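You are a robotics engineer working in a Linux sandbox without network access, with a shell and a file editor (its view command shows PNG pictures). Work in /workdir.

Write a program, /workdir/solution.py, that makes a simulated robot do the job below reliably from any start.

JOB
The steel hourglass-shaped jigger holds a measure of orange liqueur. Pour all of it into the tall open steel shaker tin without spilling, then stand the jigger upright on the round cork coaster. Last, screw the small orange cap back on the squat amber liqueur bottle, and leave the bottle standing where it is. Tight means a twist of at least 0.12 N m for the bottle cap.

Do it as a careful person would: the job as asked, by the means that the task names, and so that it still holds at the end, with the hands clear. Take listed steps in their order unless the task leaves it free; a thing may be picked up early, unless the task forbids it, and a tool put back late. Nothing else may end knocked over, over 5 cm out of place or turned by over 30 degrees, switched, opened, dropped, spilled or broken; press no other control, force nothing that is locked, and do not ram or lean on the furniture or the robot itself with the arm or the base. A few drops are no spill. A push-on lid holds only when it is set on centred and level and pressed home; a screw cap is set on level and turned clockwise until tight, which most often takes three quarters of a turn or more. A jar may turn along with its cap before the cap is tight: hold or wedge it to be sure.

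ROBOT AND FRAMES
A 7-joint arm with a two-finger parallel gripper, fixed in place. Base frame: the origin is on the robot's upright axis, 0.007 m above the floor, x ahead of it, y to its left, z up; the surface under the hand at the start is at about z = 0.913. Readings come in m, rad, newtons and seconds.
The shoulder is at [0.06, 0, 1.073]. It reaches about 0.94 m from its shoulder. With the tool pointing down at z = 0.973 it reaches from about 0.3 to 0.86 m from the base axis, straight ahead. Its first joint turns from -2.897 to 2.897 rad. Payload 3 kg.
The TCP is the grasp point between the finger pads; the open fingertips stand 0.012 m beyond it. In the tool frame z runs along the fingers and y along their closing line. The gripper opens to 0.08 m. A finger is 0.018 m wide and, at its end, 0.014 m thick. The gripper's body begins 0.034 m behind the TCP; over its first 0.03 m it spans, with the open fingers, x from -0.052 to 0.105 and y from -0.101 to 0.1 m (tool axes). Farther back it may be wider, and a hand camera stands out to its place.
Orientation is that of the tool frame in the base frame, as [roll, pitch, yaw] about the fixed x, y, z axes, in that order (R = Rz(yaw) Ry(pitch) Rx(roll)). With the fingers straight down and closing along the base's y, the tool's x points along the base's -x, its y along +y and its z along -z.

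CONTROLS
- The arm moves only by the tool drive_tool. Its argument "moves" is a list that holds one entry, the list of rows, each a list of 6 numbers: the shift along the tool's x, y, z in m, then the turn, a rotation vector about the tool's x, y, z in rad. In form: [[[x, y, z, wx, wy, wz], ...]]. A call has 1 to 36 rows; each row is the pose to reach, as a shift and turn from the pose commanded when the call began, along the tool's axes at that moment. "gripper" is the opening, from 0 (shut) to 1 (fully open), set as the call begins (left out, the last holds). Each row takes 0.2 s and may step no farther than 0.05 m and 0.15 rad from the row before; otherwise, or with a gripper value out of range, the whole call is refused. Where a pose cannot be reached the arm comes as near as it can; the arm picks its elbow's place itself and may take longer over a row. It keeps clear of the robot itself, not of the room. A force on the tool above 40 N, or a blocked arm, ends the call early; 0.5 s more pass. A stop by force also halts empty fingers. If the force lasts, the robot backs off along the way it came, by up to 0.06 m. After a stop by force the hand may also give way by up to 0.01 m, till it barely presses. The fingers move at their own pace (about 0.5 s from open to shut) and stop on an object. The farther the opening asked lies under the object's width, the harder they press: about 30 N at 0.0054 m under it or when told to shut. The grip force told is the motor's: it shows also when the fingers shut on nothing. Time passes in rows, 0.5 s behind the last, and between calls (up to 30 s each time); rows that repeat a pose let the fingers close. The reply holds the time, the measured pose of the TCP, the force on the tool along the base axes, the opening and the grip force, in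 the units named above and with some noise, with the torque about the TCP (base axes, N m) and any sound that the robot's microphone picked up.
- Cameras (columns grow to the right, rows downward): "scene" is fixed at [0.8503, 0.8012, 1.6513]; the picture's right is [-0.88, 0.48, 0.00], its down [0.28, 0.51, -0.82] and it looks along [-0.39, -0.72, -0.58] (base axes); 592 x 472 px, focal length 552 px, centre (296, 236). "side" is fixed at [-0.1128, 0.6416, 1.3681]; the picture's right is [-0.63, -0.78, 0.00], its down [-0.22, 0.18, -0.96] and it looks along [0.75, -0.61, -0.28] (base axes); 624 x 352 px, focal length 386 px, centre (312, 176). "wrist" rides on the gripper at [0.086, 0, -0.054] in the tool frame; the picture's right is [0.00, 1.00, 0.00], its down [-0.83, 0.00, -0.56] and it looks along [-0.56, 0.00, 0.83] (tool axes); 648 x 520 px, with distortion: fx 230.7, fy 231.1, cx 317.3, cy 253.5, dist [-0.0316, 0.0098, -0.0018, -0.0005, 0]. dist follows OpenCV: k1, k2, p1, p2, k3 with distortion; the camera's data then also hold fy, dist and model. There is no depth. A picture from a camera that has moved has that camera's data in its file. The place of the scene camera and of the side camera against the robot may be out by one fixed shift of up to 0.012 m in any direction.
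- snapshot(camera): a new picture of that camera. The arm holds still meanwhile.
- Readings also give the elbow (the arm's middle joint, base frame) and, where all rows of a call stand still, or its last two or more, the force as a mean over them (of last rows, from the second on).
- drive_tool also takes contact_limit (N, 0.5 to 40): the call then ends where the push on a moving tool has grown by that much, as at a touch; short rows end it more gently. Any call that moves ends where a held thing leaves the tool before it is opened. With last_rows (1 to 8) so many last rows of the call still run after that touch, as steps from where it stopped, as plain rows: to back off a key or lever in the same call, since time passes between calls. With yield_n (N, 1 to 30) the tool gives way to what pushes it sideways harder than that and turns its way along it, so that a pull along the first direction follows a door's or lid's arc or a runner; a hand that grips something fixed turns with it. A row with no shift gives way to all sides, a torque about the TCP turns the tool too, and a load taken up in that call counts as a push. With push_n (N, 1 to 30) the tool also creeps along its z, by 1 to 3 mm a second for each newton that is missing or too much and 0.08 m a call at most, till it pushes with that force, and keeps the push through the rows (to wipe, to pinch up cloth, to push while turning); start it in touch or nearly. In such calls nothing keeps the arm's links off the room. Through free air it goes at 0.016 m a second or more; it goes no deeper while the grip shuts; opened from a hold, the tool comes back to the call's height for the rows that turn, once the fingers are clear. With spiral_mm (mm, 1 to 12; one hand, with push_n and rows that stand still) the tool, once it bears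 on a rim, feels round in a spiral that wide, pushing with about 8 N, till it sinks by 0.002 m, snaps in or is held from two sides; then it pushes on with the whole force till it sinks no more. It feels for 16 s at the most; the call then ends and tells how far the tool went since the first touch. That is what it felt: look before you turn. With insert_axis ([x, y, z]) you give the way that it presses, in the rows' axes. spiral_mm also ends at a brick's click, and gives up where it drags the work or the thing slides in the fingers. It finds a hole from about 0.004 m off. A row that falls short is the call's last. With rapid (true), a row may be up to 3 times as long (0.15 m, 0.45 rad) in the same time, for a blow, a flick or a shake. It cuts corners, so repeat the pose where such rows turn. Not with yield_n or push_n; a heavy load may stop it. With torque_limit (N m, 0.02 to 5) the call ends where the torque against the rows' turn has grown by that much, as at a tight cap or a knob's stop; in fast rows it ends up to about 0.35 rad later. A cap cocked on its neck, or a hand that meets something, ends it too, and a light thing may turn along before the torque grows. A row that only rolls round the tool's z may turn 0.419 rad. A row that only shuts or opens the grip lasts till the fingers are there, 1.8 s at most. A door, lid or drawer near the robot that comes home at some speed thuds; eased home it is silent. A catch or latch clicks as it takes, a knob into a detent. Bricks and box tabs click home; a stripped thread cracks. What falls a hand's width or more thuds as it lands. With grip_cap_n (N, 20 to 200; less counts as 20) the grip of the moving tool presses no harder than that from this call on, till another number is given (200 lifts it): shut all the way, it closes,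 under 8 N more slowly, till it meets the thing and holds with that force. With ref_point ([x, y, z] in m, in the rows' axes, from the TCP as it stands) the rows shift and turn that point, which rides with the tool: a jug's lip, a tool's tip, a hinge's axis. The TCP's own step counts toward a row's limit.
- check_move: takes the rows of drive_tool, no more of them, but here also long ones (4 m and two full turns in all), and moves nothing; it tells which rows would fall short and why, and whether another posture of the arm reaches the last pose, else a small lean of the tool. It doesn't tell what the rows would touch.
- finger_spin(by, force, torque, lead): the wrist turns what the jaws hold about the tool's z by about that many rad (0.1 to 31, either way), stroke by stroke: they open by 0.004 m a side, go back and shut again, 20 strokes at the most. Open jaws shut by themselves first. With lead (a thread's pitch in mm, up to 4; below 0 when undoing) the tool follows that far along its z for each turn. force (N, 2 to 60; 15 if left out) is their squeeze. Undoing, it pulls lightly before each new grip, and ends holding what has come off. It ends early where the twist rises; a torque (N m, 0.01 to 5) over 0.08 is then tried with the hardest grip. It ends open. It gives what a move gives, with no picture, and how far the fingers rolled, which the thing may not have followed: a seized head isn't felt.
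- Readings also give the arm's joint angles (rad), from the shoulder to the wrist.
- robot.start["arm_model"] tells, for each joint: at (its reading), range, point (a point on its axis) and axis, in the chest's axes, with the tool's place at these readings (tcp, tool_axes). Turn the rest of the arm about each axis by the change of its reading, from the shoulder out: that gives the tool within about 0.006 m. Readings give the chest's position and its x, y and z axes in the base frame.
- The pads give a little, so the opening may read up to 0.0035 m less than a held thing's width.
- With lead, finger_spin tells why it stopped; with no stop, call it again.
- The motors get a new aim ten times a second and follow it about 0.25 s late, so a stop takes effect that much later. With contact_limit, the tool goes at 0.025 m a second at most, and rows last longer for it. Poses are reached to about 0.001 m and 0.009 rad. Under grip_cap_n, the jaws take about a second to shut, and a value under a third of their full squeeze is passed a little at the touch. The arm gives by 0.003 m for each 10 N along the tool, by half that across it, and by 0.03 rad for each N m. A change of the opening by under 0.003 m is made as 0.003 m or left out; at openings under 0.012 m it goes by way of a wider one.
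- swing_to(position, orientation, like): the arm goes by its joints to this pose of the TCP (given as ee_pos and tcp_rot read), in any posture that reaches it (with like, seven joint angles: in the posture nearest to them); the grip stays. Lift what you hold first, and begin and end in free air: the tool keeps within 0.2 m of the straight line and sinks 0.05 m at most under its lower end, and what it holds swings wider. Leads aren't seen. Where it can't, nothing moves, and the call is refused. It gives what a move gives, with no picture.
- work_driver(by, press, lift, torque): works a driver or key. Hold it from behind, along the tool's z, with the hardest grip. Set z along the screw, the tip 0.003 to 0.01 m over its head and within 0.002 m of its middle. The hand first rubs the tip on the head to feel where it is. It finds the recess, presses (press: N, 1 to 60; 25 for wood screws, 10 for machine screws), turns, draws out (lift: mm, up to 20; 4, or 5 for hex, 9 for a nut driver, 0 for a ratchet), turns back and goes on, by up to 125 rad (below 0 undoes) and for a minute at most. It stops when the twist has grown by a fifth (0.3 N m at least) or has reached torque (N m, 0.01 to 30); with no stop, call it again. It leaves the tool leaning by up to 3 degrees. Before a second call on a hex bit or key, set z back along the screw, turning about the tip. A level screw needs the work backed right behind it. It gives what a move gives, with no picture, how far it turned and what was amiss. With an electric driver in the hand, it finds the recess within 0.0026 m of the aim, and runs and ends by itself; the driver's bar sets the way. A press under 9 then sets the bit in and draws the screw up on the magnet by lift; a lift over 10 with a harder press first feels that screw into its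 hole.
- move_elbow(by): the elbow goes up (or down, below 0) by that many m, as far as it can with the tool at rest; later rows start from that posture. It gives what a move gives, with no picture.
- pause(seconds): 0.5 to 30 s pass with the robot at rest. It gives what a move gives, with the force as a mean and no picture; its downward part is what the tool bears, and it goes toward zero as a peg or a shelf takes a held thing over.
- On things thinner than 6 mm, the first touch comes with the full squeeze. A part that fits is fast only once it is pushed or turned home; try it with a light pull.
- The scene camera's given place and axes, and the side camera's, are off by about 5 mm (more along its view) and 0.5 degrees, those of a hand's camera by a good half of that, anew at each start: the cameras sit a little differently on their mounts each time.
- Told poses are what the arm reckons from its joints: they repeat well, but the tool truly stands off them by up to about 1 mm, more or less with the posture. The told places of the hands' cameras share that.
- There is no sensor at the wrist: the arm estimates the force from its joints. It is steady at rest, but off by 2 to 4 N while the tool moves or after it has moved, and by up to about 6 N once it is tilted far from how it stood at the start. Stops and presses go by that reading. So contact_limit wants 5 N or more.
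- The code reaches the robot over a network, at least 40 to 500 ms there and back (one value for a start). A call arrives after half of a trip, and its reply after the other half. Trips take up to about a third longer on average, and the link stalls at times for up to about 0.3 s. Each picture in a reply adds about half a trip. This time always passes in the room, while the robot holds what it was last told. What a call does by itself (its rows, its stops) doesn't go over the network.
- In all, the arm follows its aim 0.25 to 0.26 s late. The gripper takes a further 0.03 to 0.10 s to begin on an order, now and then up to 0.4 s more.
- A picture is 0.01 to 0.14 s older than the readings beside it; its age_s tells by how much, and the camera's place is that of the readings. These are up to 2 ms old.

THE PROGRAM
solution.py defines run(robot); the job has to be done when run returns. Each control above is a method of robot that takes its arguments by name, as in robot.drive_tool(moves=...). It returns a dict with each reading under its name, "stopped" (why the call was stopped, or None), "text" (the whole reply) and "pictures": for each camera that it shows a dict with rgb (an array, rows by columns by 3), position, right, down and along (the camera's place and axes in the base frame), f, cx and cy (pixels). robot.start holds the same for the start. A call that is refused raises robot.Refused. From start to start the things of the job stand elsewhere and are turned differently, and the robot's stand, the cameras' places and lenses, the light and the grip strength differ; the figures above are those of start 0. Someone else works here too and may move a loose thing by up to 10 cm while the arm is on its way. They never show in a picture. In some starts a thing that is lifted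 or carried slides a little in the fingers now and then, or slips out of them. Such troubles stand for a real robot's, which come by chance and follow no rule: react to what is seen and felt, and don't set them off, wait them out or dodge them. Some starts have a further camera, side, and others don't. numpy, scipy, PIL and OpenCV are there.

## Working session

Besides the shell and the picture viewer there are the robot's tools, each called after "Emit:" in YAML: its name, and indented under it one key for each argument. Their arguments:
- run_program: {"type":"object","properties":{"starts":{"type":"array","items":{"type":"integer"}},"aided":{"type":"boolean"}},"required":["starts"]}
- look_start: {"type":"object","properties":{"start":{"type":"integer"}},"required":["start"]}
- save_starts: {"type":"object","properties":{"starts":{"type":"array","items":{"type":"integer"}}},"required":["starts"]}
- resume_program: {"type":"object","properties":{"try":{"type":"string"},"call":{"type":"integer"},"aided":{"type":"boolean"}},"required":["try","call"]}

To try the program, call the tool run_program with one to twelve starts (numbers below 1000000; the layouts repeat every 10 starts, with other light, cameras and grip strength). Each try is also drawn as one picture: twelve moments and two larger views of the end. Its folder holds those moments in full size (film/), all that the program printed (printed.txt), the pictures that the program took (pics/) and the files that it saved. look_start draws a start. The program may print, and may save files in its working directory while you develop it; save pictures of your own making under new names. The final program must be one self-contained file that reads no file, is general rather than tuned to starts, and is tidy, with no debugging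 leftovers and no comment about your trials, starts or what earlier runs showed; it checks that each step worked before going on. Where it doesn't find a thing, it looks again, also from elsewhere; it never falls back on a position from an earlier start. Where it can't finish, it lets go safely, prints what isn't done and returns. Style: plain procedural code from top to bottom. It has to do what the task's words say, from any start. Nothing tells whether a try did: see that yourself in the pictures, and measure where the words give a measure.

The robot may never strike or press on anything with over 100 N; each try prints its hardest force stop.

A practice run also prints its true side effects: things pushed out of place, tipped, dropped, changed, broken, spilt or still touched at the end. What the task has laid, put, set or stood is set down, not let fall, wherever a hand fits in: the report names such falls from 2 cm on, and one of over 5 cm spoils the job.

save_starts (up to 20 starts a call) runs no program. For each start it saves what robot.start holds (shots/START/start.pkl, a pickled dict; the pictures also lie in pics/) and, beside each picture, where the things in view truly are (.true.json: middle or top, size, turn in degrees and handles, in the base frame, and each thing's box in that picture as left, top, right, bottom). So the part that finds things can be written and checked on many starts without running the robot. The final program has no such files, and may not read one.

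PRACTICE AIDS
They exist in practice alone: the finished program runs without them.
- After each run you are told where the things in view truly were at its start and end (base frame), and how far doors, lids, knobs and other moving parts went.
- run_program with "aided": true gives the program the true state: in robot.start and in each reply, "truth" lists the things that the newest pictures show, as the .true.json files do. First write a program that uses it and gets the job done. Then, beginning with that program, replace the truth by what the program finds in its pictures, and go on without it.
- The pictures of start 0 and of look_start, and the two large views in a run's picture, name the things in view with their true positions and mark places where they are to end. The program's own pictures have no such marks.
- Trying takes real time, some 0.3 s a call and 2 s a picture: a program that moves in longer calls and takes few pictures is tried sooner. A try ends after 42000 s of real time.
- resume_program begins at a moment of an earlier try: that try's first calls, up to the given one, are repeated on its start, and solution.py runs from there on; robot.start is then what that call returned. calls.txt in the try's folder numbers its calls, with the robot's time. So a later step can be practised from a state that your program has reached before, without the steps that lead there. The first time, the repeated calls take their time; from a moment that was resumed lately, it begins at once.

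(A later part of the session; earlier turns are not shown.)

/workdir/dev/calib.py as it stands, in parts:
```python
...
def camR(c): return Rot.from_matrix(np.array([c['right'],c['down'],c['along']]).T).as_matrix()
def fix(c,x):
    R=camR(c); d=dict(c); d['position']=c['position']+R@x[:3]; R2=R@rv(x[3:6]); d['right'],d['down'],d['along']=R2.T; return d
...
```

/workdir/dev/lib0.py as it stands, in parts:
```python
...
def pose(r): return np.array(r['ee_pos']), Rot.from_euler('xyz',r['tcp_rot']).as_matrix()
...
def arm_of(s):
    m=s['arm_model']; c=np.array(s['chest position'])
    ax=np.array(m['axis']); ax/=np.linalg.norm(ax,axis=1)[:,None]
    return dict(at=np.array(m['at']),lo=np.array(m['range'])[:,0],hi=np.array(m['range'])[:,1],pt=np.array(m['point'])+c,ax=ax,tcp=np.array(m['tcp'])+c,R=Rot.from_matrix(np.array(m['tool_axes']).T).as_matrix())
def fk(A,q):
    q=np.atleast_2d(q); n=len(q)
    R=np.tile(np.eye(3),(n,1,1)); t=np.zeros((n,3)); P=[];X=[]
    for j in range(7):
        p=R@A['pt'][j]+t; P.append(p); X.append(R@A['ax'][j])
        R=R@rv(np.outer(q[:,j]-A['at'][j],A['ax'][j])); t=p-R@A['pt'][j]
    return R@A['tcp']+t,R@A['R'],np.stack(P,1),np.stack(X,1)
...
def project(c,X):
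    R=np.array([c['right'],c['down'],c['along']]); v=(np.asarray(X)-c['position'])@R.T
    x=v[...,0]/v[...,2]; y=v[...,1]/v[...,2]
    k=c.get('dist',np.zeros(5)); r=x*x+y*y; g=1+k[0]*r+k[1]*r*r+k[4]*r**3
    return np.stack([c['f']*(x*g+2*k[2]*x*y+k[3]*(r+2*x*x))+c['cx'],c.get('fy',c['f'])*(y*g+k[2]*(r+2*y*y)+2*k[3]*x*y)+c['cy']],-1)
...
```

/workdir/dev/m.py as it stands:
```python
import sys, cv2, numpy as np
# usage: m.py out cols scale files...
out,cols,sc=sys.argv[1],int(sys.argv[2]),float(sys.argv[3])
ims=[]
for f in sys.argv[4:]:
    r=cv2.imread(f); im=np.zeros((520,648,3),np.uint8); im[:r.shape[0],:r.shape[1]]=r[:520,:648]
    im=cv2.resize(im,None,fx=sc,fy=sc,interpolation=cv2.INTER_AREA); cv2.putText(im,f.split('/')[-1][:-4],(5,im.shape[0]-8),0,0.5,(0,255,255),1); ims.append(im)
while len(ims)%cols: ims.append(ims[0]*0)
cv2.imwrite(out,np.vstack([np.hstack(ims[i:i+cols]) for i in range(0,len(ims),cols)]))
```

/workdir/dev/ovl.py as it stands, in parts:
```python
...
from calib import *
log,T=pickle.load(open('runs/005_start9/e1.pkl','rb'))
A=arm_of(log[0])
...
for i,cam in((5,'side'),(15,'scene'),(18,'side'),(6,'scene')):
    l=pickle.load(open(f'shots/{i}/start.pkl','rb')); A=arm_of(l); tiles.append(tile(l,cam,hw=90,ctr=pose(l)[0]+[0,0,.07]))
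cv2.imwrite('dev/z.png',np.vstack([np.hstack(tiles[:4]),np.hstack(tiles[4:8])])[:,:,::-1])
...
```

View /workdir/dev/z.png

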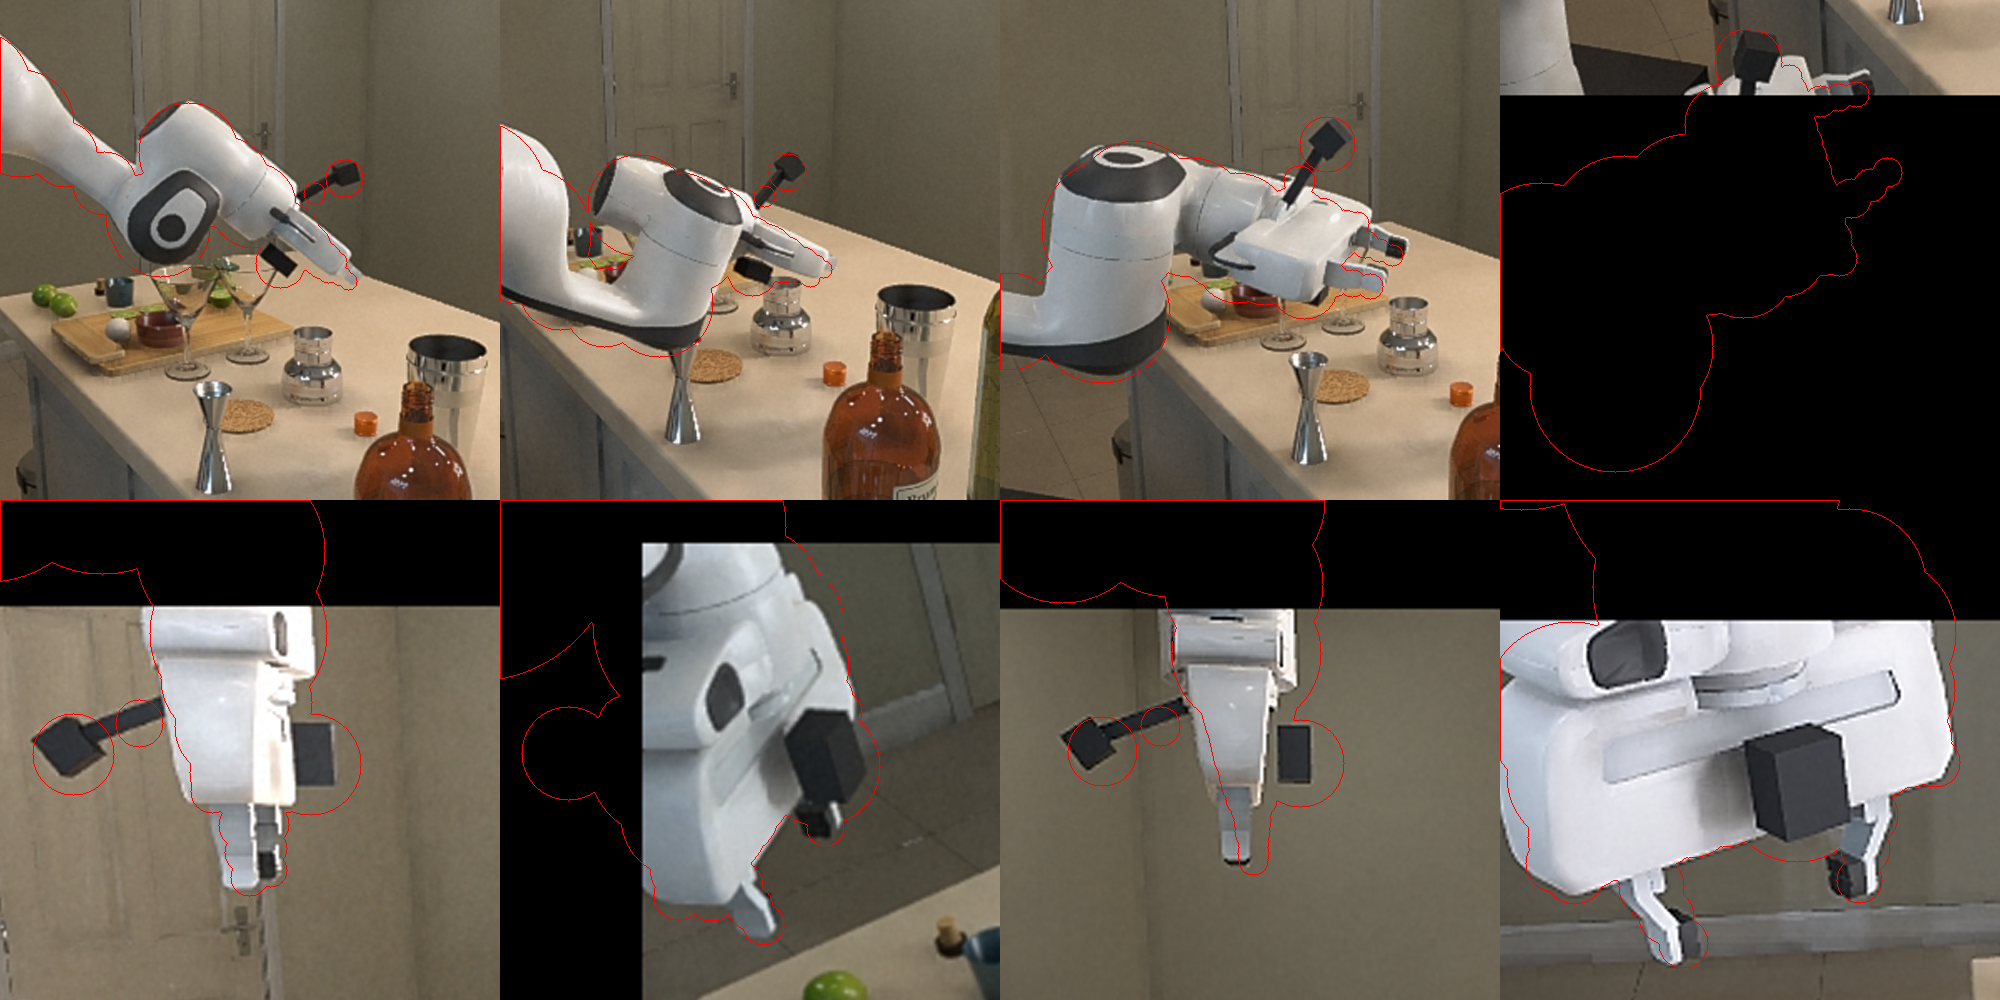

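```bash
mkdir -p /workdir/dev/parts && cd /workdir/dev/parts && cat > 10_head.py <<'E'
"""Pour the jigger into the shaker tin, stand it on the coaster, and cap the liqueur bottle.

Every thing on the counter is a solid of revolution of known outline. The hand camera finds
them, paths are checked against them with a model of the arm, and each step is looked at or
felt before the next one begins. A thing's place is the middle of its foot, in the base frame.
"""
import cv2
import numpy as np
from scipy import ndimage
from scipy.optimize import least_squares
from scipy.spatial.transform import Rotation

UP = np.array([0.0, 0.0, 1.0])

# Outlines as (height, radius), from the foot up.
OUTLINE = {
    "jigger": [(0, 0.023), (0.066, 0.007), (0.072, 0.007), (0.122, 0.021)],
    "tin": [(0, 0.031), (0.166, 0.0435)],
    "coaster": [(0, 0.05), (0.006, 0.05)],
    "cap": [(0, 0.0155), (0.0235, 0.0155)],
    "bottle": [(0, 0.05), (0.14, 0.05), (0.18, 0.016), (0.218, 0.014)],
    "mezcal": [(0, 0.04), (0.21, 0.04), (0.25, 0.016), (0.35, 0.016), (0.415, 0.025)],
    "strainer": [(0, 0.0465), (0.04, 0.0465), (0.055, 0.029), (0.097, 0.03)],
    "martini": [(0, 0.037), (0.008, 0.008), (0.09, 0.008), (0.165, 0.055)],
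    "pint": [(0, 0.03), (0.15, 0.043)],
}
E
cat > 20_arm.py <<'E'

# The hand as balls (x, y, z, radius) in the tool frame: body, camera, box and wrist.
HAND_BALLS = np.array(
    [(0, y, -0.054, 0.022) for y in np.linspace(-0.081, 0.081, 11)]
    + [(0, y, -0.078, 0.028) for y in np.linspace(-0.077, 0.077, 7)]
    + [(0, y, -0.103, 0.034) for y in np.linspace(-0.073, 0.073, 5)]
    + [(x, y, -0.044, 0.012) for x in (-0.008, 0.008) for y in (-0.091, 0.091)]
    + [(0.095, 0, -0.067, 0.023), (0.058, 0, -0.086, 0.014), (-0.033, 0, -0.062, 0.031)]
    + [(0, 0, -0.135, 0.052), (0, 0, -0.18, 0.055), (0, 0, -0.235, 0.058), (0, -0.065, -0.125, 0.034)])
FINGER_BALLS = np.array([(0, 0.007, 0.003, 0.011), (0, 0.012, -0.011, 0.012), (0, 0.016, -0.026, 0.014)])
# The forearm as balls (along it from the wrist, along the wrist's hinge, radius).
FOREARM_BALLS = np.array([(0, 0, 0.058), (0, 0.075, 0.06), (-0.07, 0.085, 0.042), (-0.13, 0.07, 0.042),
                          (-0.19, 0.025, 0.06), (-0.25, 0, 0.062), (-0.31, 0, 0.064)])
MAST = (-0.174, 0.175, 0.03)  # x, y and radius of the mast on the robot's stand
CRUISE = 0.5                  # at this height over the counter the hand is above everything
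FAR = 0.08                    # gaps wider than this all count as wide


# ---------------------------------------------------------------- geometry

def turn(vector):
    return Rotation.from_rotvec(np.reshape(vector, (-1, 3))).as_matrix().reshape(np.shape(vector)[:-1] + (3, 3))


def turn_vector(rot):
    return Rotation.from_matrix(np.reshape(rot, (-1, 3, 3))).as_rotvec().reshape(np.shape(rot)[:-2] + (3,))


def yaw(angle):
    return turn(np.multiply.outer(angle, UP))


def inverse(rot):
    return np.swapaxes(rot, -1, -2)


def apply(rot, vector):
    return np.einsum("...ij,...j->...i", rot, vector)


def norm(vector):
    return np.linalg.norm(vector, axis=-1)


def unit(vector):
    return vector / (norm(vector)[..., None] + 1e-12)


def level(azimuth):
    return np.stack([np.cos(azimuth), np.sin(azimuth), np.zeros_like(azimuth)], -1)


def hand(azimuth, pitch, roll=0.0):
    """Tool axes for fingers that point along azimuth, pitch below level; with roll 0 the camera is on top."""
    tip = turn(np.multiply.outer(np.add(pitch, np.pi / 2), [0, 1.0, 0]))
    return yaw(azimuth) @ tip @ yaw(np.add(roll, np.pi))


def choices(*values):
    """All combinations of the given values, as one flat array for each."""
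    return [a.ravel() for a in np.meshgrid(*values, indexing="ij")]


def kind_of(name):
    return name.split()[0]


def height_of(name):
    return OUTLINE[kind_of(name)][-1][0]


def bearing(job, point):
    offset = np.asarray(point) - job["arm"]["points"][0]
    return np.arctan2(offset[..., 1], offset[..., 0])


def between(pos0, rot0, pos1, rot1, count):
    """count poses on the straight way from one pose (left out) to another, along a new last pose axis."""
    share = np.arange(1, count + 1)[:, None] / count
    pos = pos0[..., None, :] + share * (pos1 - pos0)[..., None, :]
    rot = rot0[..., None, :, :] @ turn(share * turn_vector(inverse(rot0) @ rot1)[..., None, :])
    shape = np.broadcast_shapes(pos.shape[:-1], rot.shape[:-2])
    return np.broadcast_to(pos, shape + (3,)), np.broadcast_to(rot, shape + (3, 3))


# ---------------------------------------------------------------- model of the arm

def read_arm(start):
    model = start["arm_model"]
    chest, frame = np.array(start["chest position"]), np.array(start["chest axes"])
    axes = unit(np.array(model["axis"]) @ frame)
    return {"at": np.array(model["at"]), "range": np.array(model["range"]).T, "axes": axes,
            "cross": np.cross(np.eye(3), axes[:, None]), "points": np.array(model["point"]) @ frame + chest,
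            "tcp": np.array(model["tcp"]) @ frame + chest,
            "rot": turn(turn_vector((np.array(model["tool_axes"]) @ frame).T))}


def forward(arm, joints):
    """Tool pose, and a point and the axis of each joint, for any array of postures."""
    rot, shift, points, axes = np.eye(3), np.zeros(joints.shape[:-1] + (3,)), [], []
    for j in range(7):
        points.append(rot @ arm["points"][j] + shift)
        angle, cross = (joints[..., j] - arm["at"][j])[..., None, None], arm["cross"][j]
        rot = rot @ (np.eye(3) + np.sin(angle) * cross + (1 - np.cos(angle)) * (cross @ cross))
        axes.append(rot @ arm["axes"][j])
        shift = points[-1] - rot @ arm["points"][j]
    return rot @ arm["tcp"] + shift, rot @ arm["rot"], np.stack(points, -2), np.stack(axes, -2)


def reach(arm, joints, pos, rot, rounds):
    """Nearest postures for the given poses, and their slack to the joint limits (below 0: out of reach)."""
    for i in range(rounds + 1):
        tcp, axes_now, points, axes = forward(arm, joints)
        miss = np.concatenate([pos - tcp, 0.3 * turn_vector(rot @ inverse(axes_now))], -1)
        if i == rounds:
            break
        jac = np.concatenate([np.cross(axes, tcp[..., None, :] - points), 0.3 * axes], -1)
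        step = (jac @ np.linalg.solve(inverse(jac) @ jac + 2e-5 * np.eye(6), miss[..., None]))[..., 0]
        joints = np.clip(joints + step / np.maximum(1, np.abs(step).max(-1, keepdims=True) / 0.25), *arm["range"])
    slack = np.minimum(joints - arm["range"][0], arm["range"][1] - joints).min(-1)
    slack = np.minimum(slack, joints[..., 3] - 0.55)  # the elbow is stretched a little below this angle
    return joints, np.where(norm(miss) < 0.002, slack, -1.0)


def follow(arm, joints, pos, rot):
    """Postures along paths (candidates by poses), as the arm takes them, and each path's least slack."""
    joints = np.broadcast_to(joints, (len(pos), 7))
    postures, least = [], np.full(len(pos), np.inf)
    for i in range(pos.shape[1]):
        joints, slack = reach(arm, joints, pos[:, i], rot[:, i], 3)
        postures.append(joints)
        least = np.minimum(least, slack)
    return np.stack(postures, 1), least


def postures_for(job, pos, rot, lean):
    """Elbow-up postures for the given poses, the elbow leaning sideways by about lean."""
    toward = bearing(job, pos - 0.2 * rot[..., 2])
    joints = np.zeros(np.shape(toward) + (7,)) + [0, 0.4, 0, 1.7, 0, 0.5, 0]
    joints[..., 0], joints[..., 2] = toward - 0.85 * lean, lean
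    twist = inverse(forward(job["arm"], joints)[1]) @ rot
    angle = np.arctan2(twist[..., 1, 0] - twist[..., 0, 1], twist[..., 0, 0] + twist[..., 1, 1])
    middle = job["arm"]["range"][:, 6].mean()
    joints[..., 6] = (angle - middle + np.pi) % (2 * np.pi) - np.pi + middle
    return reach(job["arm"], joints, pos, rot, 22)


def distance_table(outline):
    """Distance to a solid of revolution, by millimetres of height and of radius."""
    heights, radii = np.array(outline).T
    z, r = np.mgrid[0:600, 0:240] / 1000
    inside = (z <= heights[-1]) & (r <= np.interp(z, heights, radii))
    return (ndimage.distance_transform_edt(~inside) - ndimage.distance_transform_edt(inside)) / 1000


def gap_to(job, name, centres, radii):
    table, offset = job["tables"][kind_of(name)], centres - job["things"][name]
    row = np.clip(offset[..., 2] * 1000 + 0.5, 0, table.shape[0] - 1).astype(int)
    column = np.minimum(np.hypot(offset[..., 0], offset[..., 1]) * 1000 + 0.5, table.shape[1] - 1).astype(int)
    return (table[row, column] - radii).min(-1)


def hand_balls(pos, rot, opening, load=None):
    finger = FINGER_BALLS + [0, opening / 2, 0, 0]
    balls = np.vstack([HAND_BALLS, finger, finger * [1, -1, 1, 1]] + ([] if load is None else [load]))
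    return pos[..., None, :] + balls[:, :3] @ inverse(rot), balls[:, 3]


def clearance(job, joints, opening, load=None, ignore=()):
    """Least gap between the arm, with the balls of its load, and the room, for any array of postures."""
    pos, rot, points, axes = forward(job["arm"], joints)
    centres, radii = hand_balls(pos, rot, opening, load)
    forearm = points[..., 5:6, :] + FOREARM_BALLS[:, :2] @ axes[..., 4:6, :]
    elbow = points[..., 3:4, :] + np.array([[-0.055], [0.055]]) * axes[..., 3:4, :]
    centres = np.concatenate([elbow, forearm, centres], -2)
    radii = np.concatenate([[0.07, 0.07], FOREARM_BALLS[:, 2], radii])
    body = 2 + len(FOREARM_BALLS) + len(HAND_BALLS)  # fingers and load may come down to the counter
    gap = (centres[..., :body, 2] - radii[:body]).min(-1) - job["counter"] + 0.008
    gap = np.minimum(gap, (norm(centres[..., :2] - MAST[:2]) - radii).min(-1) - MAST[2])
    for name in job["things"]:
        if name not in ignore:
            gap = np.minimum(gap, gap_to(job, name, centres, radii))
    return np.minimum(gap, FAR)


def strain(slack, gap, wanted=0.03):
    """Cost of coming near the joint limits or nearer than wanted to the room; infinite where it cannot be."""
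    cost = 2 * np.maximum(0, 1 - slack / 0.3) ** 2 + 6 * np.maximum(0, 1 - gap / wanted) ** 2 + 3 * (FAR - gap)
    return np.where((slack > 0.05) & (gap > 0.003), cost, np.inf)
E
cat > 30_move.py <<'E'


# ---------------------------------------------------------------- moving

def tool(job):
    return np.array(job["now"]["ee_pos"]), Rotation.from_euler("xyz", job["now"]["tcp_rot"]).as_matrix()


def joints_now(job):
    return np.array(job["now"]["joint angles"])


def send(job, pos, rot, **options):
    """Drive through base-frame poses, one a row. Tells whether the call ran to its end."""
    pos0, rot0 = tool(job)
    rows = np.hstack([(pos - pos0) @ rot0, turn_vector(rot0.T @ rot)])
    job["now"] = job["robot"].drive_tool(moves=[rows.tolist()], **options)
    return not job["now"]["stopped"]


def glide(job, pos, rot, speed=0.2, spin=0.65, **options):
    """Go straight to a pose, easing in and out. Tells whether it got there unhindered."""
    while True:
        pos0, rot0 = tool(job)
        twist = turn_vector(rot0.T @ rot)
        rows = max(norm(pos - pos0) / speed, norm(twist) / spin) / 0.2 * np.pi / 2
        parts = int(rows / 34) + 1
        count = int(rows / parts) + 2
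        share = (1 - np.cos(np.pi * np.minimum(np.arange(1, count + 2) / count, 1)))[:, None] / 2 / parts
        if not send(job, pos0 + share * (pos - pos0), rot0 @ turn(share * twist), **options):
            return False
        if norm(tool(job)[0] - pos0 - (pos - pos0) / parts) > 0.01:
            return False
        if parts == 1:
            return True


def set_jaws(job, opening, rows=4, **options):
    job["now"] = job["robot"].drive_tool(moves=[[[0.0] * 6] * rows], gripper=opening / 0.08, **options)


def best_route(job, joints, stops, opening, load, ignore):
    """The best of candidate routes, each a list of stops (positions, axes). Gives cost, stops and last posture."""
    count = len(stops[0][0])
    pos, rot = forward(job["arm"], joints)[:2]
    first_gap = clearance(job, joints, opening, load, ignore)
    slack, gaps, length = np.full(count, np.inf), [], 0
    for pos1, rot1 in stops:
        steps = int(max(np.max(norm(pos1 - pos)) / 0.025, np.max(norm(turn_vector(inverse(rot) @ rot1))) / 0.1)) + 1
        postures, least = follow(job["arm"], joints, *between(pos, rot, pos1, rot1, steps))
        gaps.append(clearance(job, postures, opening, load, ignore))
        crowding = np.mean(np.maximum(0, 1 - gaps[-1] / 0.05) ** 2, 1)
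        length = length + (norm(pos1 - pos) + 0.1 * norm(turn_vector(inverse(rot) @ rot1))) * (1 + 40 * crowding)
        slack, joints, pos, rot = np.minimum(slack, least), postures[:, -1], pos1, rot1
    gaps = np.hstack(gaps)
    cost = length + strain(slack, gaps.min(1) + max(0, 0.005 - first_gap))
    best = np.argmin(cost)
    return cost[best], [(p[best], np.broadcast_to(r, (count, 3, 3))[best]) for p, r in stops], joints[best]


def raised(job, pos, rise, back):
    """Points higher than pos by rise, though not over cruising height, and nearer the robot by back."""
    point = pos - np.multiply.outer(back, level(bearing(job, pos)))
    point[..., 2] = np.maximum(pos[2], np.minimum(pos[2] + rise, job["counter"] + CRUISE))
    return point


def route_up(job, joints, opening, load=None, ignore=()):
    """A route from a posture up to cruising height, with the tool's axes kept."""
    pos, rot = forward(job["arm"], joints)[:2]
    out = norm((pos - job["arm"]["points"][0])[:2])
    rise, back, aside, radius = choices([0.02, 0.1, 0.2, 0.3], [0, 0.06, 0.15], [0, -0.08, 0.08], [0.4, 0.5, 0.6, 0.7])
    aside = np.outer(aside, level(bearing(job, pos) + np.pi / 2))
    stops = [(raised(job, pos, rise, back) + aside, rot), (raised(job, pos, 1.0, out - radius) + aside, rot)]
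    return best_route(job, joints, stops, opening, load, ignore)


def route_across(job, joints, goal, goal_rot, opening, load=None, ignore=()):
    """A route from a posture to a pose: up, across while turning, and down."""
    pos, rot = forward(job["arm"], joints)[:2]
    rise, back0, back1, bend, early = choices([0, 0.06, 0.14, 0.24, 0.4], [0, 0.1], [0, 0.12], [0, 0.12, -0.1], [0.1, 0.5, 0.9])
    top = max(pos[2], goal[2]) + rise
    first, last = raised(job, pos, top - pos[2], back0), raised(job, goal, top - goal[2], back1)
    middle = (first + last) / 2 - bend[:, None] * level(bearing(job, (first + last) / 2))
    half_turned = rot @ turn(np.outer(early, turn_vector(rot.T @ goal_rot)))
    stops = [(first, rot), (middle, half_turned), (last, goal_rot), (goal + 0 * last, goal_rot)]
    return best_route(job, joints, stops, opening, load, ignore)


def travel(job, stops, **pace):
    for pos, rot in stops:
        pos0, rot0 = tool(job)
        if norm(pos - pos0) > 0.003 or norm(turn_vector(rot0.T @ rot)) > 0.015:
            if not glide(job, pos, rot, **pace):
                raise RuntimeError("the arm was held up on its way")


def go_up(job, load=None, ignore=()):
    if tool(job)[0][2] < job["counter"] + CRUISE - 0.02:
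        cost, stops, _ = route_up(job, joints_now(job), job["now"]["opening"], load, ignore)
        if np.isinf(cost):
            raise RuntimeError("there is no clear way up")
        travel(job, stops)


def swing(job, joints):
    pos, rot = forward(job["arm"], joints)[:2]
    job["now"] = job["robot"].swing_to(position=pos.tolist(), like=joints.tolist(),
                                       orientation=Rotation.from_matrix(rot).as_euler("xyz").tolist())


def go_to_posture(job, joints):
    """With an empty hand: go up, swing over, and come down into the given posture."""
    cost, stops, high = route_up(job, joints, job["now"]["opening"])
    if np.isinf(cost):
        raise RuntimeError("there is no clear way down")
    go_up(job)
    swing(job, high)
    travel(job, stops[-2::-1] + [forward(job["arm"], joints)[:2]])
E
cd /workdir; cat > dev/e2.py <<'E'

import pickle, time
NAMES={'jigger':'jigger','shaker tin':'tin','coaster':'coaster','orange liqueur bottle':'bottle','mezcal bottle':'mezcal','bottle pourer':'mezcal','bottle cap':'cap','shaker strainer top':'strainer','shaker cap':'strainer','martini glass':'martini','pint glass':'pint'}
def take_truth(job,truth):
    for t in truth:
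        if t['name'] in NAMES:
            n=NAMES[t['name']]; c=np.array(t.get('centre',t.get('top'))); c[2]=job['counter']
            if n=='martini' and n in job['things'] and norm(job['things'][n]-c)>0.05: n='martini 2'
            job['things'][n]=c
def run(robot):
    s=robot.start
    job=dict(robot=robot,now=s,arm=read_arm(s),things={},tables={k:distance_table(v) for k,v in OUTLINE.items()})
    job['counter']=[t for t in s['truth'] if t['name']=='jigger'][0]['foot_top_z'][0]
    take_truth(job,s['truth']); log=[]
    def snap(tag):
        r=robot.snapshot(camera='wrist'); take_truth(job,r['truth']); d=dict(job['now']); d['pictures']=r['pictures']; d['truth']=r['truth']; d['tag']=tag; log.append(d)
    p,R=tool(job); glide(job,np.r_[p[:2],job['counter']+CRUISE],R)
    for az,r,pitch,roll in[(-0.1,.62,.85,0),(0.25,.65,.85,0),(0.6,.65,.85,0),(0.95,.62,.85,0),(0.8,.45,1.5,np.pi),(0.4,.5,1.57,np.pi/2),(0.1,.5,1.57,np.pi),(0.4,.5,1.57,np.pi*1.5)]:
        pos=job['arm']['points'][0]+r*level(az); pos[2]=job['counter']+CRUISE
        q,sl=postures_for(job,pos,hand(az,pitch,roll),0.0); swing(job,q)
        print(job['now']['time_s'],q.round(2),sl,(joints_now(job)-q).round(3),(tool(job)[0]-pos).round(4)); snap('survey')
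    for name,back,h,pitch,roll in[('strainer',0,0.28,1.57,np.pi),('cap',0,0.28,1.57,np.pi),('martini',0,0.3,1.57,np.pi),('jigger',0.06,0.11,0.6,np.pi),('cap',0.02,0.075,0.65,np.pi),('tin',0.1,0.13,0.6,np.pi),('bottle',0.12,0.16,0.6,np.pi),('bottle',0.02,0.255,0.6,np.pi),('bottle',0.0,0.27,1.2,np.pi),('bottle',0.0,0.27,1.1,0),('mezcal',0.27,0.3,0.6,np.pi),('strainer',0.1,0.1,0.6,np.pi),('martini',0.12,0.13,0.6,np.pi),('jigger',0.06,0.10,0.5,0),('jigger',0.0,0.07,0.5,0)]:
        az,lean=choices(np.linspace(-1.2,1.2,17),[-0.5,0,0.5]); az=az+bearing(job,job['things'][name])
        pos=job['things'][name]+h*UP-back*level(az)
        q,sl=postures_for(job,pos,hand(az,pitch,roll),lean); gap=clearance(job,q,0.08); c=strain(sl,gap)+0.1*abs(lean); i=np.argmin(c)
        print(name,q[i].round(2),sl[i].round(2),gap[i].round(3),c[i])
        if np.isinf(c[i]): continue
        try: go_to_posture(job,q[i])
        except (RuntimeError,robot.Refused) as e: print(e); continue
        print('   ',job['now']['time_s'],(joints_now(job)-q[i]).round(2),(tool(job)[0]-pos[i]).round(4)); snap(name)
    go_up(job)
    for o in(0.06,0.04,0.02,0.0): set_jaws(job,o); snap('jaws')
    pickle.dump((log,job['things']),open('e2.pkl','wb'))
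E
cat dev/parts/[123]*.py dev/e2.py > solution.py; python3 - <<'E'
import sys; sys.path.insert(0,'/workdir'); sys.path.insert(0,'/workdir/dev')
from solution import *
import lib0
s=pickle.load(open('/workdir/shots/3/start.pkl','rb'))
job=dict(now=s,arm=read_arm(s),things={'jigger':np.array([.636,.068,.91])},counter=.91,tables={k:distance_table(v) for k,v in OUTLINE.items()})
print(abs(hand(.3,.5,.2)-lib0.hand(.3,.5,.2)).max())
q=np.array([.1,.2,.3,1.5,.4,.5,-1]); print(forward(job['arm'],q)[0],lib0.fk(lib0.arm_of(s),q)[0])
q,sl=postures_for(job,np.array([.57,.06,1.01]),hand(.1,.5),0.0); print(q,sl)
t=time.time(); print(route_up(job,q,.08)[::2],time.time()-t)
t=time.time(); print(route_across(job,q,np.array([.7,.3,1.1]),hand(.5,.5),.08)[::2],time.time()-t)
E
```

```text
1.1102230246251565e-16
[0.75729824 0.2815183  1.35646581] [[0.75729824 0.2815183  1.35646581]]
[ 0.33807892  0.07069764 -0.2087325   2.80806276  0.02663645 -0.57596
 -3.13281841] -1.0
(np.float64(1.6894009821198812), array([ 0.08934549, -0.52827431, -0.1176138 ,  2.06040504,  0.06030755,
        0.7724272 , -3.30369068])) 0.15824103355407715
(np.float64(2.3405180689024982), array([-0.00968338,  0.3109011 ,  0.50787076,  2.13191901,  0.15590528,
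       -0.34055022, -3.43047889])) 0.27382850646972656
```

```bash
cd /workdir && python3 - <<'E'
import re
p='dev/parts/20_arm.py'; s=open(p).read()
s=s.replace('''def postures_for(job, pos, rot, lean):
    """Elbow-up postures for the given poses, the elbow leaning sideways by about lean."""''','''def postures_for(job, pos, rot, lean=0.0, wrist=0.0):
    """Postures for the given poses, the elbow leaning sideways by about lean, the forearm rolled by about wrist."""''')
s=s.replace("joints[..., 0], joints[..., 2] = toward - 0.85 * lean, lean","joints[..., 0], joints[..., 2], joints[..., 4] = toward - 0.85 * lean, lean, wrist")
s=s.replace("[0, 0.4, 0, 1.7, 0, 0.5, 0]","[0, 0.4, 0, 1.7, 0, 0.7, 0]")
open(p,'w').write(s)
p='dev/e2.py'; s=open(p).read()
s=s.replace("az,lean=choices(np.linspace(-1.2,1.2,17),[-0.5,0,0.5])","az,lean,wr=choices(np.linspace(-1.5,1.5,21),[-0.5,0,0.5],[-1.3,0,1.3])").replace("roll),lean); gap","roll),lean,wr); gap")
open(p,'w').write(s)
E
cat dev/parts/[123]*.py dev/e2.py > solution.py
```

```text
(no output)
```

Emit:
run_program:
  starts: [53,54,21,38]
  aided: true

```text
start 53: the program crashed; ended at 2 s after 2 calls; force stops 0; side effects: none; picture: runs/006_start53/film.png
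truly, at the start (base frame, m): jigger middle [0.636, 0.068, 0.99], turned -145.0 degrees; shaker tin middle [0.853, 0.293, 1.012], turned -165.0 degrees; coaster top [0.468, 0.213, 0.935], turned -84.0 degrees; orange liqueur bottle middle [0.735, -0.056, 1.038], turned 113.0 degrees; bottle pourer middle [0.868, 0.019, 1.302], turned -134.0 degrees; mezcal bottle middle [0.868, 0.019, 1.104], turned -134.0 degrees
truly, at the end (base frame, m): jigger middle [0.636, 0.068, 0.99], turned -145.0 degrees; shaker tin middle [0.853, 0.293, 1.012], turned -165.0 degrees; coaster top [0.468, 0.213, 0.935], turned -84.0 degrees; orange liqueur bottle middle [0.735, -0.056, 1.038], turned 113.0 degrees; bottle pourer middle [0.868, 0.019, 1.302], turned -134.0 degrees
Traceback (most recent call last):
  File "solution.py", line 354, in run
    q,sl=postures_for(job,pos,hand(az,pitch,roll),0.0); swing(job,q)
                                                        ~~~~~^^^^^^^
  File "solution.py", line 323, in swing
    job["now"] = job["robot"].swing_to(position=pos.tolist(), like=joints.tolist(),
                 ~~~~~~~~~~~~~~~~~~~~~^^^^^^^^^^^^^^^^^^^^^^^^^^^^^^^^^^^^^^^^^^^^^
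Refused: it found no way there; nothing moved

start 54: the program crashed; ended at 28 s after 17 calls; force stops 0; side effects: none; picture: runs/006_start54/film.png
truly, at the start (base frame, m): jigger middle [0.616, 0.257, 0.987], turned 46.0 degrees; shaker tin middle [0.894, 0.363, 1.009], turned 105.0 degrees; coaster top [0.505, 0.382, 0.932], turned -82.0 degrees; orange liqueur bottle middle [0.849, -0.023, 1.035], turned -91.0 degrees; bottle pourer middle [0.889, 0.124, 1.299], turned -133.0 degrees
truly, at the end (base frame, m): jigger middle [0.616, 0.257, 0.987], turned 46.0 degrees; shaker tin middle [0.894, 0.363, 1.009], turned 105.0 degrees; coaster top [0.505, 0.382, 0.932], turned -82.0 degrees; orange liqueur bottle middle [0.849, -0.023, 1.035], turned -91.0 degrees; bottle pourer middle [0.889, 0.124, 1.299], turned -133.0 degrees
6.6 [-0.1  -0.12  0.    1.57 -0.    0.97 -3.14] 0.506102868600717 [ 0.067 -0.001 -0.061 -0.002 -0.012  0.001  0.004] [-0.0004  0.0004  0.0003]
8.7 [ 0.25 -0.02  0.    1.45 -0.    0.98 -3.14] 0.5061009447945608 [-0.11  -0.001  0.108  0.     0.007  0.002 -0.   ] [-0.0001 -0.0007 -0.0002]
10.9 [ 0.6  -0.02  0.    1.45 -0.    0.98 -3.14] 0.5061009447945612 [-0.288 -0.001  0.283  0.     0.002 -0.001 -0.   ] [ 0.0002 -0.001  -0.0001]
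13.8 [ 0.95 -0.12  0.    1.57 -0.    0.97 -3.14] 0.5061028686006446 [-0.028  0.001  0.024 -0.002  0.009  0.001 -0.003] [ 0.0008 -0.0009  0.0004]
18.9 [ 0.8  -0.17  0.    1.33  0.    1.91 -0.  ] 0.7838363085943683 [-0.065  0.001  0.052 -0.002  0.01   0.004 -0.009] [ 0.0005 -0.0003 -0.0002]
21.9 [ 0.4   0.09  0.    0.99  0.    2.06 -1.57] 0.43984988263010927 [ 0.141  0.003 -0.162 -0.004  0.019 -0.    -0.016] [ 0.001  -0.0005  0.0001]
25.1 [ 0.1   0.09  0.    0.99  0.    2.06 -0.  ] 0.43959222088100947 [ 0.085  0.001 -0.101  0.     0.016 -0.    -0.005] [ 0.0001 -0.0007 -0.0003]
28.3 [0.4  0.09 0.   0.99 0.   2.06 1.57] 0.4399787051615478 [ 0.     0.001 -0.    -0.002 -0.002 -0.    -0.002] [ 0.0008 -0.0002 -0.0002]
strainer [ 0.61  0.8   0.36  0.56 -0.24  1.81 -3.65] -1.0 0.08 inf
Traceback (most recent call last):
  File "solution.py", line 357, in run
    az,lean,wr=choices(np.linspace(-1.5,1.5,21),[-0.5,0,0.5],[-1.3,0,1.3]); az=az+bearing(job,job['things'][name])
                                                                                              ~~~~~~~~~~~~~^^^^^^
KeyError: 'cap'

start 21: the program crashed; ended at 31 s after 17 calls; force stops 0; side effects: none; picture: runs/006_start21/film.png
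truly, at the start (base frame, m): jigger middle [0.308, 0.548, 0.982], turned -10.0 degrees; shaker tin middle [0.632, 0.456, 1.004], turned -160.0 degrees; coaster top [0.267, 0.701, 0.927], turned 139.0 degrees; orange liqueur bottle middle [0.315, 0.27, 1.03], turned -162.0 degrees; bottle pourer middle [0.442, 0.314, 1.294], turned -178.0 degrees; mezcal bottle middle [0.442, 0.314, 1.096], turned -178.0 degrees
truly, at the end (base frame, m): jigger middle [0.308, 0.548, 0.982], turned -10.0 degrees; shaker tin middle [0.632, 0.456, 1.004], turned -160.0 degrees; coaster top [0.267, 0.701, 0.927], turned 139.0 degrees; orange liqueur bottle middle [0.315, 0.27, 1.03], turned -162.0 degrees; bottle pourer middle [0.442, 0.314, 1.294], turned -178.0 degrees; mezcal bottle middle [0.442, 0.314, 1.096], turned -178.0 degrees
8.6 [-0.1  -0.12 -0.    1.59 -0.    0.95 -3.14] 0.5061209299437035 [ 0.093 -0.002 -0.086  0.003 -0.017 -0.005  0.013] [-0.0001 -0.0003  0.0003]
10.2 [ 0.25 -0.02 -0.    1.47 -0.    0.97 -3.14] 0.5061275612322134 [-0.082  0.004  0.086 -0.005 -0.007  0.007  0.009] [-0.0002  0.0009  0.0002]
12.7 [ 0.6  -0.02 -0.    1.47 -0.    0.97 -3.14] 0.5061275612322098 [-0.263 -0.002  0.258  0.004  0.005 -0.005 -0.001] [ 0.0007 -0.0003  0.    ]
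14.8 [ 0.95 -0.12 -0.    1.59 -0.    0.95 -3.14] 0.5061209299436249 [-0.023 -0.004  0.021  0.005  0.    -0.003 -0.   ] [-0.     -0.0003 -0.0001]
20.9 [ 0.8  -0.18 -0.    1.36 -0.    1.89 -0.  ] 0.8120138076446088 [-0.079 -0.001  0.063  0.001  0.017 -0.001 -0.014] [-0.     -0.     -0.0004]
24.1 [ 0.4   0.07 -0.    1.03 -0.    2.03 -1.57] 0.48188424441082045 [ 0.145 -0.001 -0.159  0.003  0.012 -0.002 -0.012] [-0.0001 -0.      0.0002]
27.4 [ 0.1   0.07 -0.    1.03 -0.    2.03 -0.  ] 0.4823642482016013 [ 0.026 -0.002 -0.03   0.003  0.005 -0.003 -0.002] [-0.      0.0002 -0.0002]
30.6 [ 0.4   0.07 -0.    1.03 -0.    2.03  1.57] 0.4818839479149708 [-0.074 -0.004  0.08   0.006 -0.007 -0.005  0.007] [-0.0003  0.0007 -0.0007]
Traceback (most recent call last):
  File "solution.py", line 357, in run
    az,lean,wr=choices(np.linspace(-1.5,1.5,21),[-0.5,0,0.5],[-1.3,0,1.3]); az=az+bearing(job,job['things'][name])
                                                                                              ~~~~~~~~~~~~~^^^^^^
KeyError: 'strainer'

start 38: the program ran to its end; ended at 249 s after 109 calls; force stops 0; side effects: none; picture: runs/006_start38/film.png
truly, at the start (base frame, m): jigger middle [0.536, 0.398, 0.972], turned -47.0 degrees; shaker tin middle [0.785, 0.224, 0.994], turned 128.0 degrees; coaster top [0.427, 0.343, 0.917], turned -145.0 degrees; orange liqueur bottle middle [0.727, 0.048, 1.02], turned -41.0 degrees; bottle pourer middle [0.881, 0.133, 1.284], turned -129.0 degrees
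truly, at the end (base frame, m): jigger middle [0.536, 0.398, 0.972], turned -47.0 degrees; shaker tin middle [0.785, 0.224, 0.994], turned 128.0 degrees; coaster top [0.427, 0.343, 0.917], turned -145.0 degrees; orange liqueur bottle middle [0.727, 0.048, 1.02], turned -41.0 degrees
06 -0.386 -0.004  0.023  0.004 -0.01 ] [ 0.0002 -0.0008 -0.0001]
29.9 [0.4  0.04 0.   1.11 0.   1.99 1.57] 0.5060463417413652 [ 0.228  0.003 -0.239 -0.002  0.009  0.004 -0.002] [ 0.0001 -0.0001  0.0001]
strainer [ 0.76  0.56 -0.    0.97 -0.    1.62  1.5 ] 0.42 0.08 0.0
    36.8 [ 0.01 -0.   -0.02  0.    0.01 -0.   -0.01] [-0.0001  0.0005 -0.0004]
cap [ 0.57  0.7  -0.    0.73 -0.    1.71  0.15] 0.18 0.08 0.30166998155020996
    50.4 [ 0.02 -0.   -0.04  0.    0.03 -0.   -0.01] [-0.0003  0.0008  0.    ]
martini [ 1.03  0.08 -0.    1.61 -0.    1.45  1.5 ] 0.58 0.08 0.0
    63.0 [-0.21  0.    0.22  0.   -0.01  0.    0.01] [-0.0005 -0.0002  0.0006]
jigger [ 0.17 -0.02  0.54  2.35  2.1   0.28 -2.27] 0.68 0.044 0.10854635911601103
    77.8 [ 0.01  0.   -0.01 -0.    0.   -0.   -0.  ] [0.0005 0.0006 0.0001]
cap [-0.63  1.05  1.23  1.96 -0.52  0.23 -0.74] 0.67 0.011 2.613666666666668
    94.7 [ 0.   -0.01 -0.01  0.    0.02 -0.01 -0.01] [-0.0006  0.0002 -0.0002]
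tin [ 1.44  0.54 -1.08  1.97 -0.82  0.44  1.7 ] 0.37 0.056 0.1214410756131101
    113.5 [-0.04 -0.03  0.05 -0.01 -0.06  0.03  0.03] [-0.0005 -0.0014 -0.0003]
bottle [ 1.92  0.71 -1.72  2.47 -0.27  0.11  1.21] 0.57 0.068 0.035772261318369414
    127.3 [-0.01  0.03  0.03  0.    0.13 -0.   -0.1 ] [ 0.0004  0.0005 -0.0002]
bottle [ 0.93  0.4  -0.72  1.59 -0.74  1.29  1.76] 0.31 0.039 0.1223713174724017
    140.7 [-0.02  0.    0.02 -0.01 -0.    0.01  0.  ] [0.0013 0.0007 0.0005]
bottle [ 0.03  0.28  0.17  1.47 -0.42  1.32  1.4 ] 0.67 0.048 0.09577133414709683
    153.1 [ 0.04 -0.   -0.04  0.    0.   -0.   -0.  ] [ 0.0004 -0.0003 -0.0005]
bottle [ 0.07  0.26  0.14  1.51 -0.51  1.29 -1.68] 0.96 0.048 0.09577133414709683
    167.8 [-0.03  0.    0.04 -0.   -0.01 -0.    0.01] [0.0018 0.     0.    ]
mezcal [ 0.73  0.59 -0.03  1.08 -0.96  1.54  1.67] 0.41 0.08 0.0
    182.8 [-0.25  0.02  0.41 -0.01 -0.22  0.1   0.05] [ 0.0001 -0.0001  0.0007]
strainer [-0.25  0.78  0.87  1.56  0.44  1.14 -1.85] 0.94 0.012 2.263919636748079
    199.3 [ 0.01 -0.01 -0.02 -0.    0.01  0.01 -0.01] [ 0.0014 -0.0013 -0.    ]
martini [ 1.02 -0.31  0.06  2.59  2.39  0.14 -2.44] 0.45 0.07 0.030148193335935825
    215.5 [-0.01  0.    0.01  0.    0.01 -0.   -0.  ] [ 0.0005 -0.0001  0.0001]
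jigger [ 0.57 -0.01  0.1   2.38  2.31  0.39  0.63] 0.55 0.046 0.10115995810056379
there is no clear way down
jigger [ 0.75  0.2  -0.06  2.18 -2.4   0.38 -0.55] 0.46 0.01 2.801676076008276
    232.4 [-0.14 -0.    0.14  0.01  0.01  0.02 -0.03] [0.0001 0.     0.0002]
```

```bash
cd /workdir && python3 dev/calib.py runs/006_start38/e2.pkl | tail -3; python3 dev/m.py dev/z.png 4 0.75 $(ls runs/006_start38/pics/*wrist.png | sed -n '3p;4p;13,22p')
```

```text
7066 803 0.287 [-1.05 -0.36  0.24  4.15 -2.54  1.19] [0.17 0.05 0.22 0.2  0.25 0.32]
1795 217 0.324 [-2.14  0.71  0.27  6.25 -2.08 -0.99] [0.24 0.57 0.37 0.85 0.37 0.63]
1634 149 0.28 [-2.2   1.71  0.72  6.99 -0.55  0.1 ] [0.2  0.07 0.36 0.37 0.35 0.66]
```

View /workdir/dev/z.png

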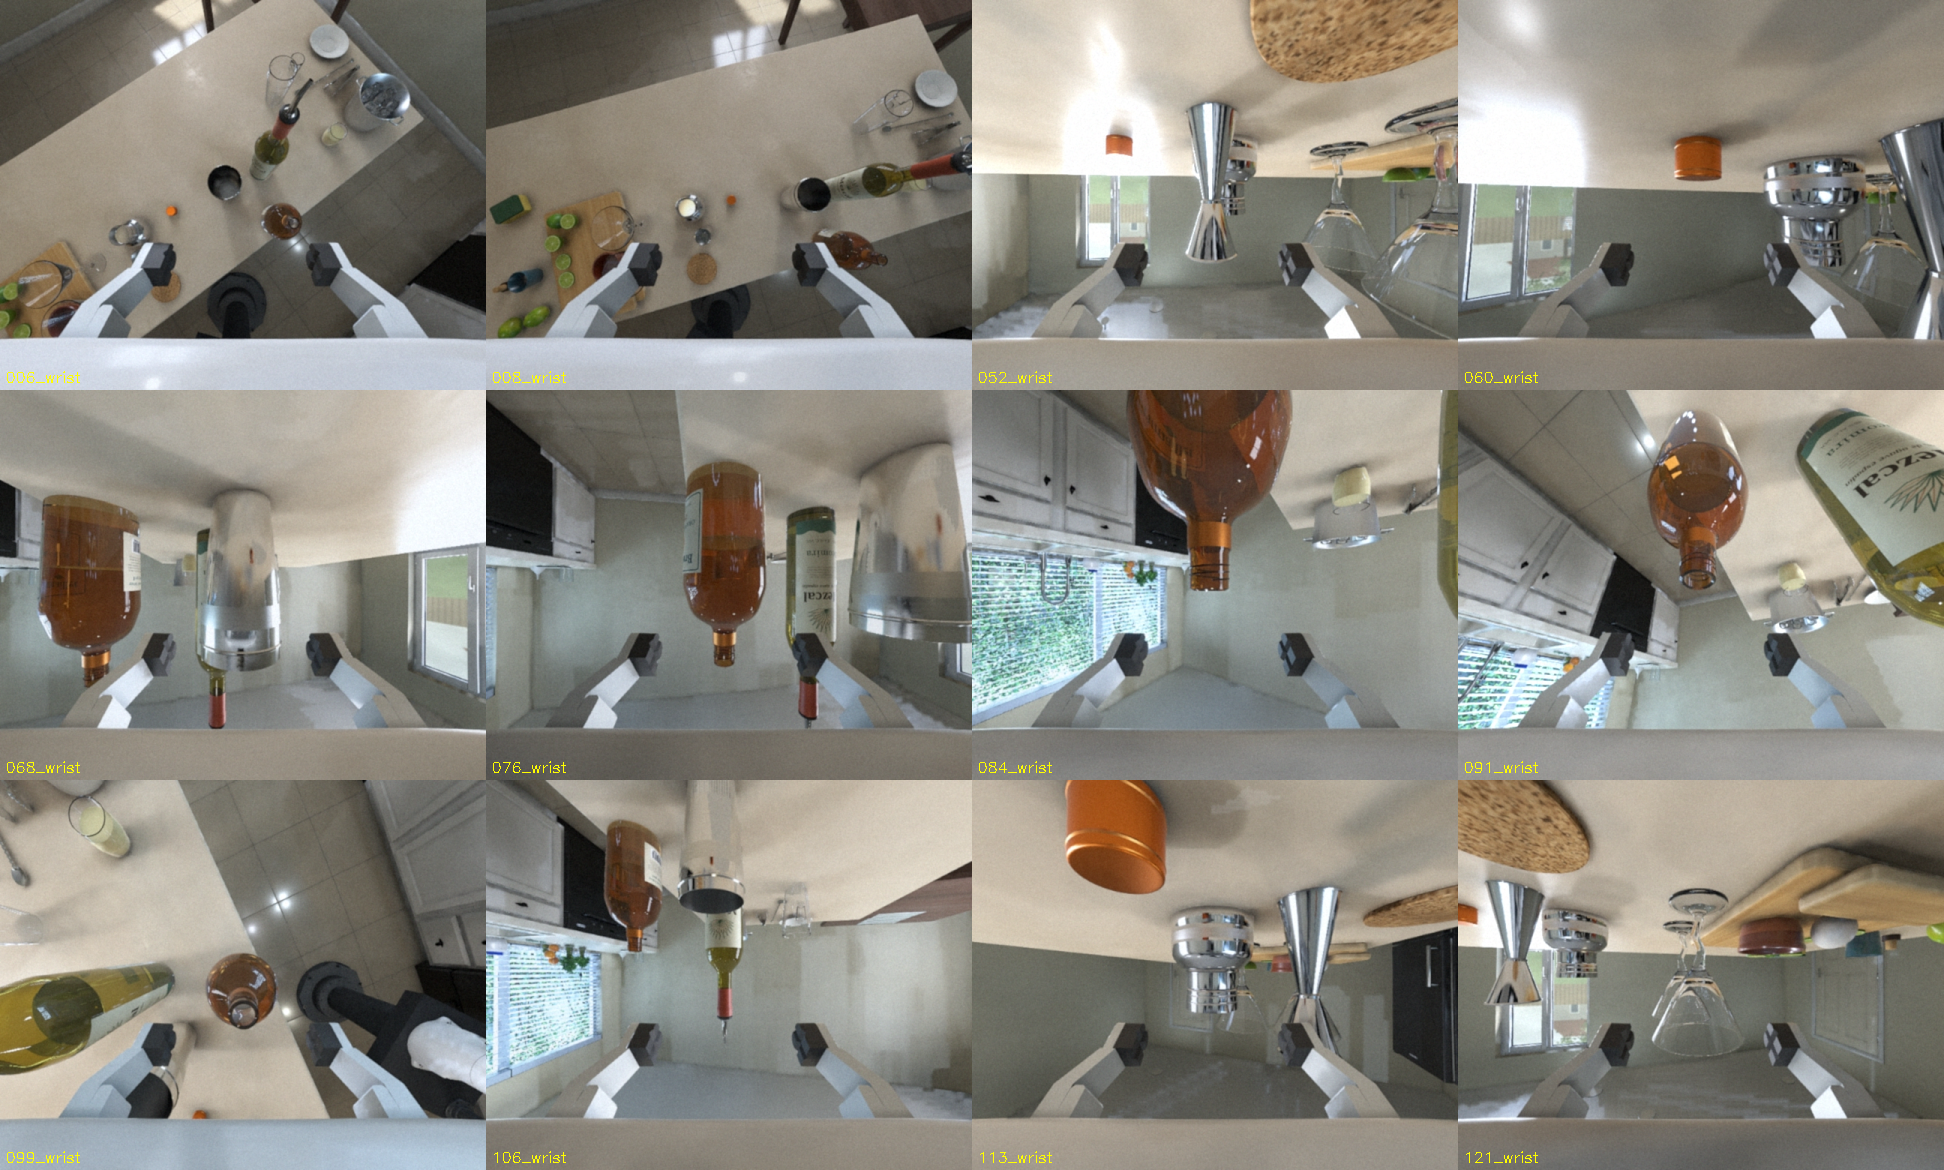

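```bash
cd /workdir && cat > dev/fing.py <<'E'
import sys; sys.path.insert(0,'dev')
from calib import *
# nominal mount
P=[];Rr=[]
for i in range(60):
    s=pickle.load(open(f'shots/{i}/start.pkl','rb')); p,R=pose(s); c=s['pictures']['wrist']; P.append(R.T@(c['position']-p)); Rr.append(R.T@camR(c))
P0=np.mean(P,0); R0=Rot.from_matrix(Rr).mean().as_matrix(); print(P0,np.std(P,0),R0.round(4),Rot.from_matrix(R0.T@np.array(Rr)).as_rotvec().std(0))
log,T=pickle.load(open('runs/005_start9/e1.pkl','rb'))
cams=[l['pictures']['wrist'] for l in log if 'wrist' in l['pictures']]
im=np.mean([c['rgb'] for c in cams[1:8]],0).astype(np.uint8)
im=(255*(im/255)**0.7).astype(np.uint8)
c=dict(cams[0]); c['position']=P0; c['right'],c['down'],c['along']=R0.T
c=fix(c,np.array([2.29,2.03,-6.32,2.64,0.05,-3.34])*1e-3)
out=[]
for x in(0.0088,-0.0088):
  row=[]
  for sg in(-1,1):
    z,y=np.mgrid[20:-40:-0.1,30:80:0.1]/1000
    uv=project(c,np.stack([x+0*y,sg*y,z],-1)).astype(np.float32)
    t=cv2.remap(im,uv[...,0],uv[...,1],cv2.INTER_CUBIC)
    for k in range(0,600,50):
        t[k,::4]=(255,0,0); cv2.putText(t,str(20-k//10),(0,k+12),0,.45,(255,255,0))
        if k<500: t[::4,k]=(255,0,0); cv2.putText(t,str(30+k//10),(k,595),0,.45,(255,255,0))
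    row.append(t)
  out+=row
cv2.imwrite('dev/z.png',np.hstack(out)[:,:,::-1])
E
python3 dev/fing.py
```

```text
[ 8.74548085e-02 -3.16216140e-05 -5.32808929e-02] [0.00014291 0.00017815 0.00015893] [[-1.000e-04 -8.269e-01 -5.623e-01]
 [ 1.000e+00 -0.000e+00 -1.000e-04]
 [ 1.000e-04 -5.623e-01  8.269e-01]] [0.00086259 0.00114743 0.00110921]
```

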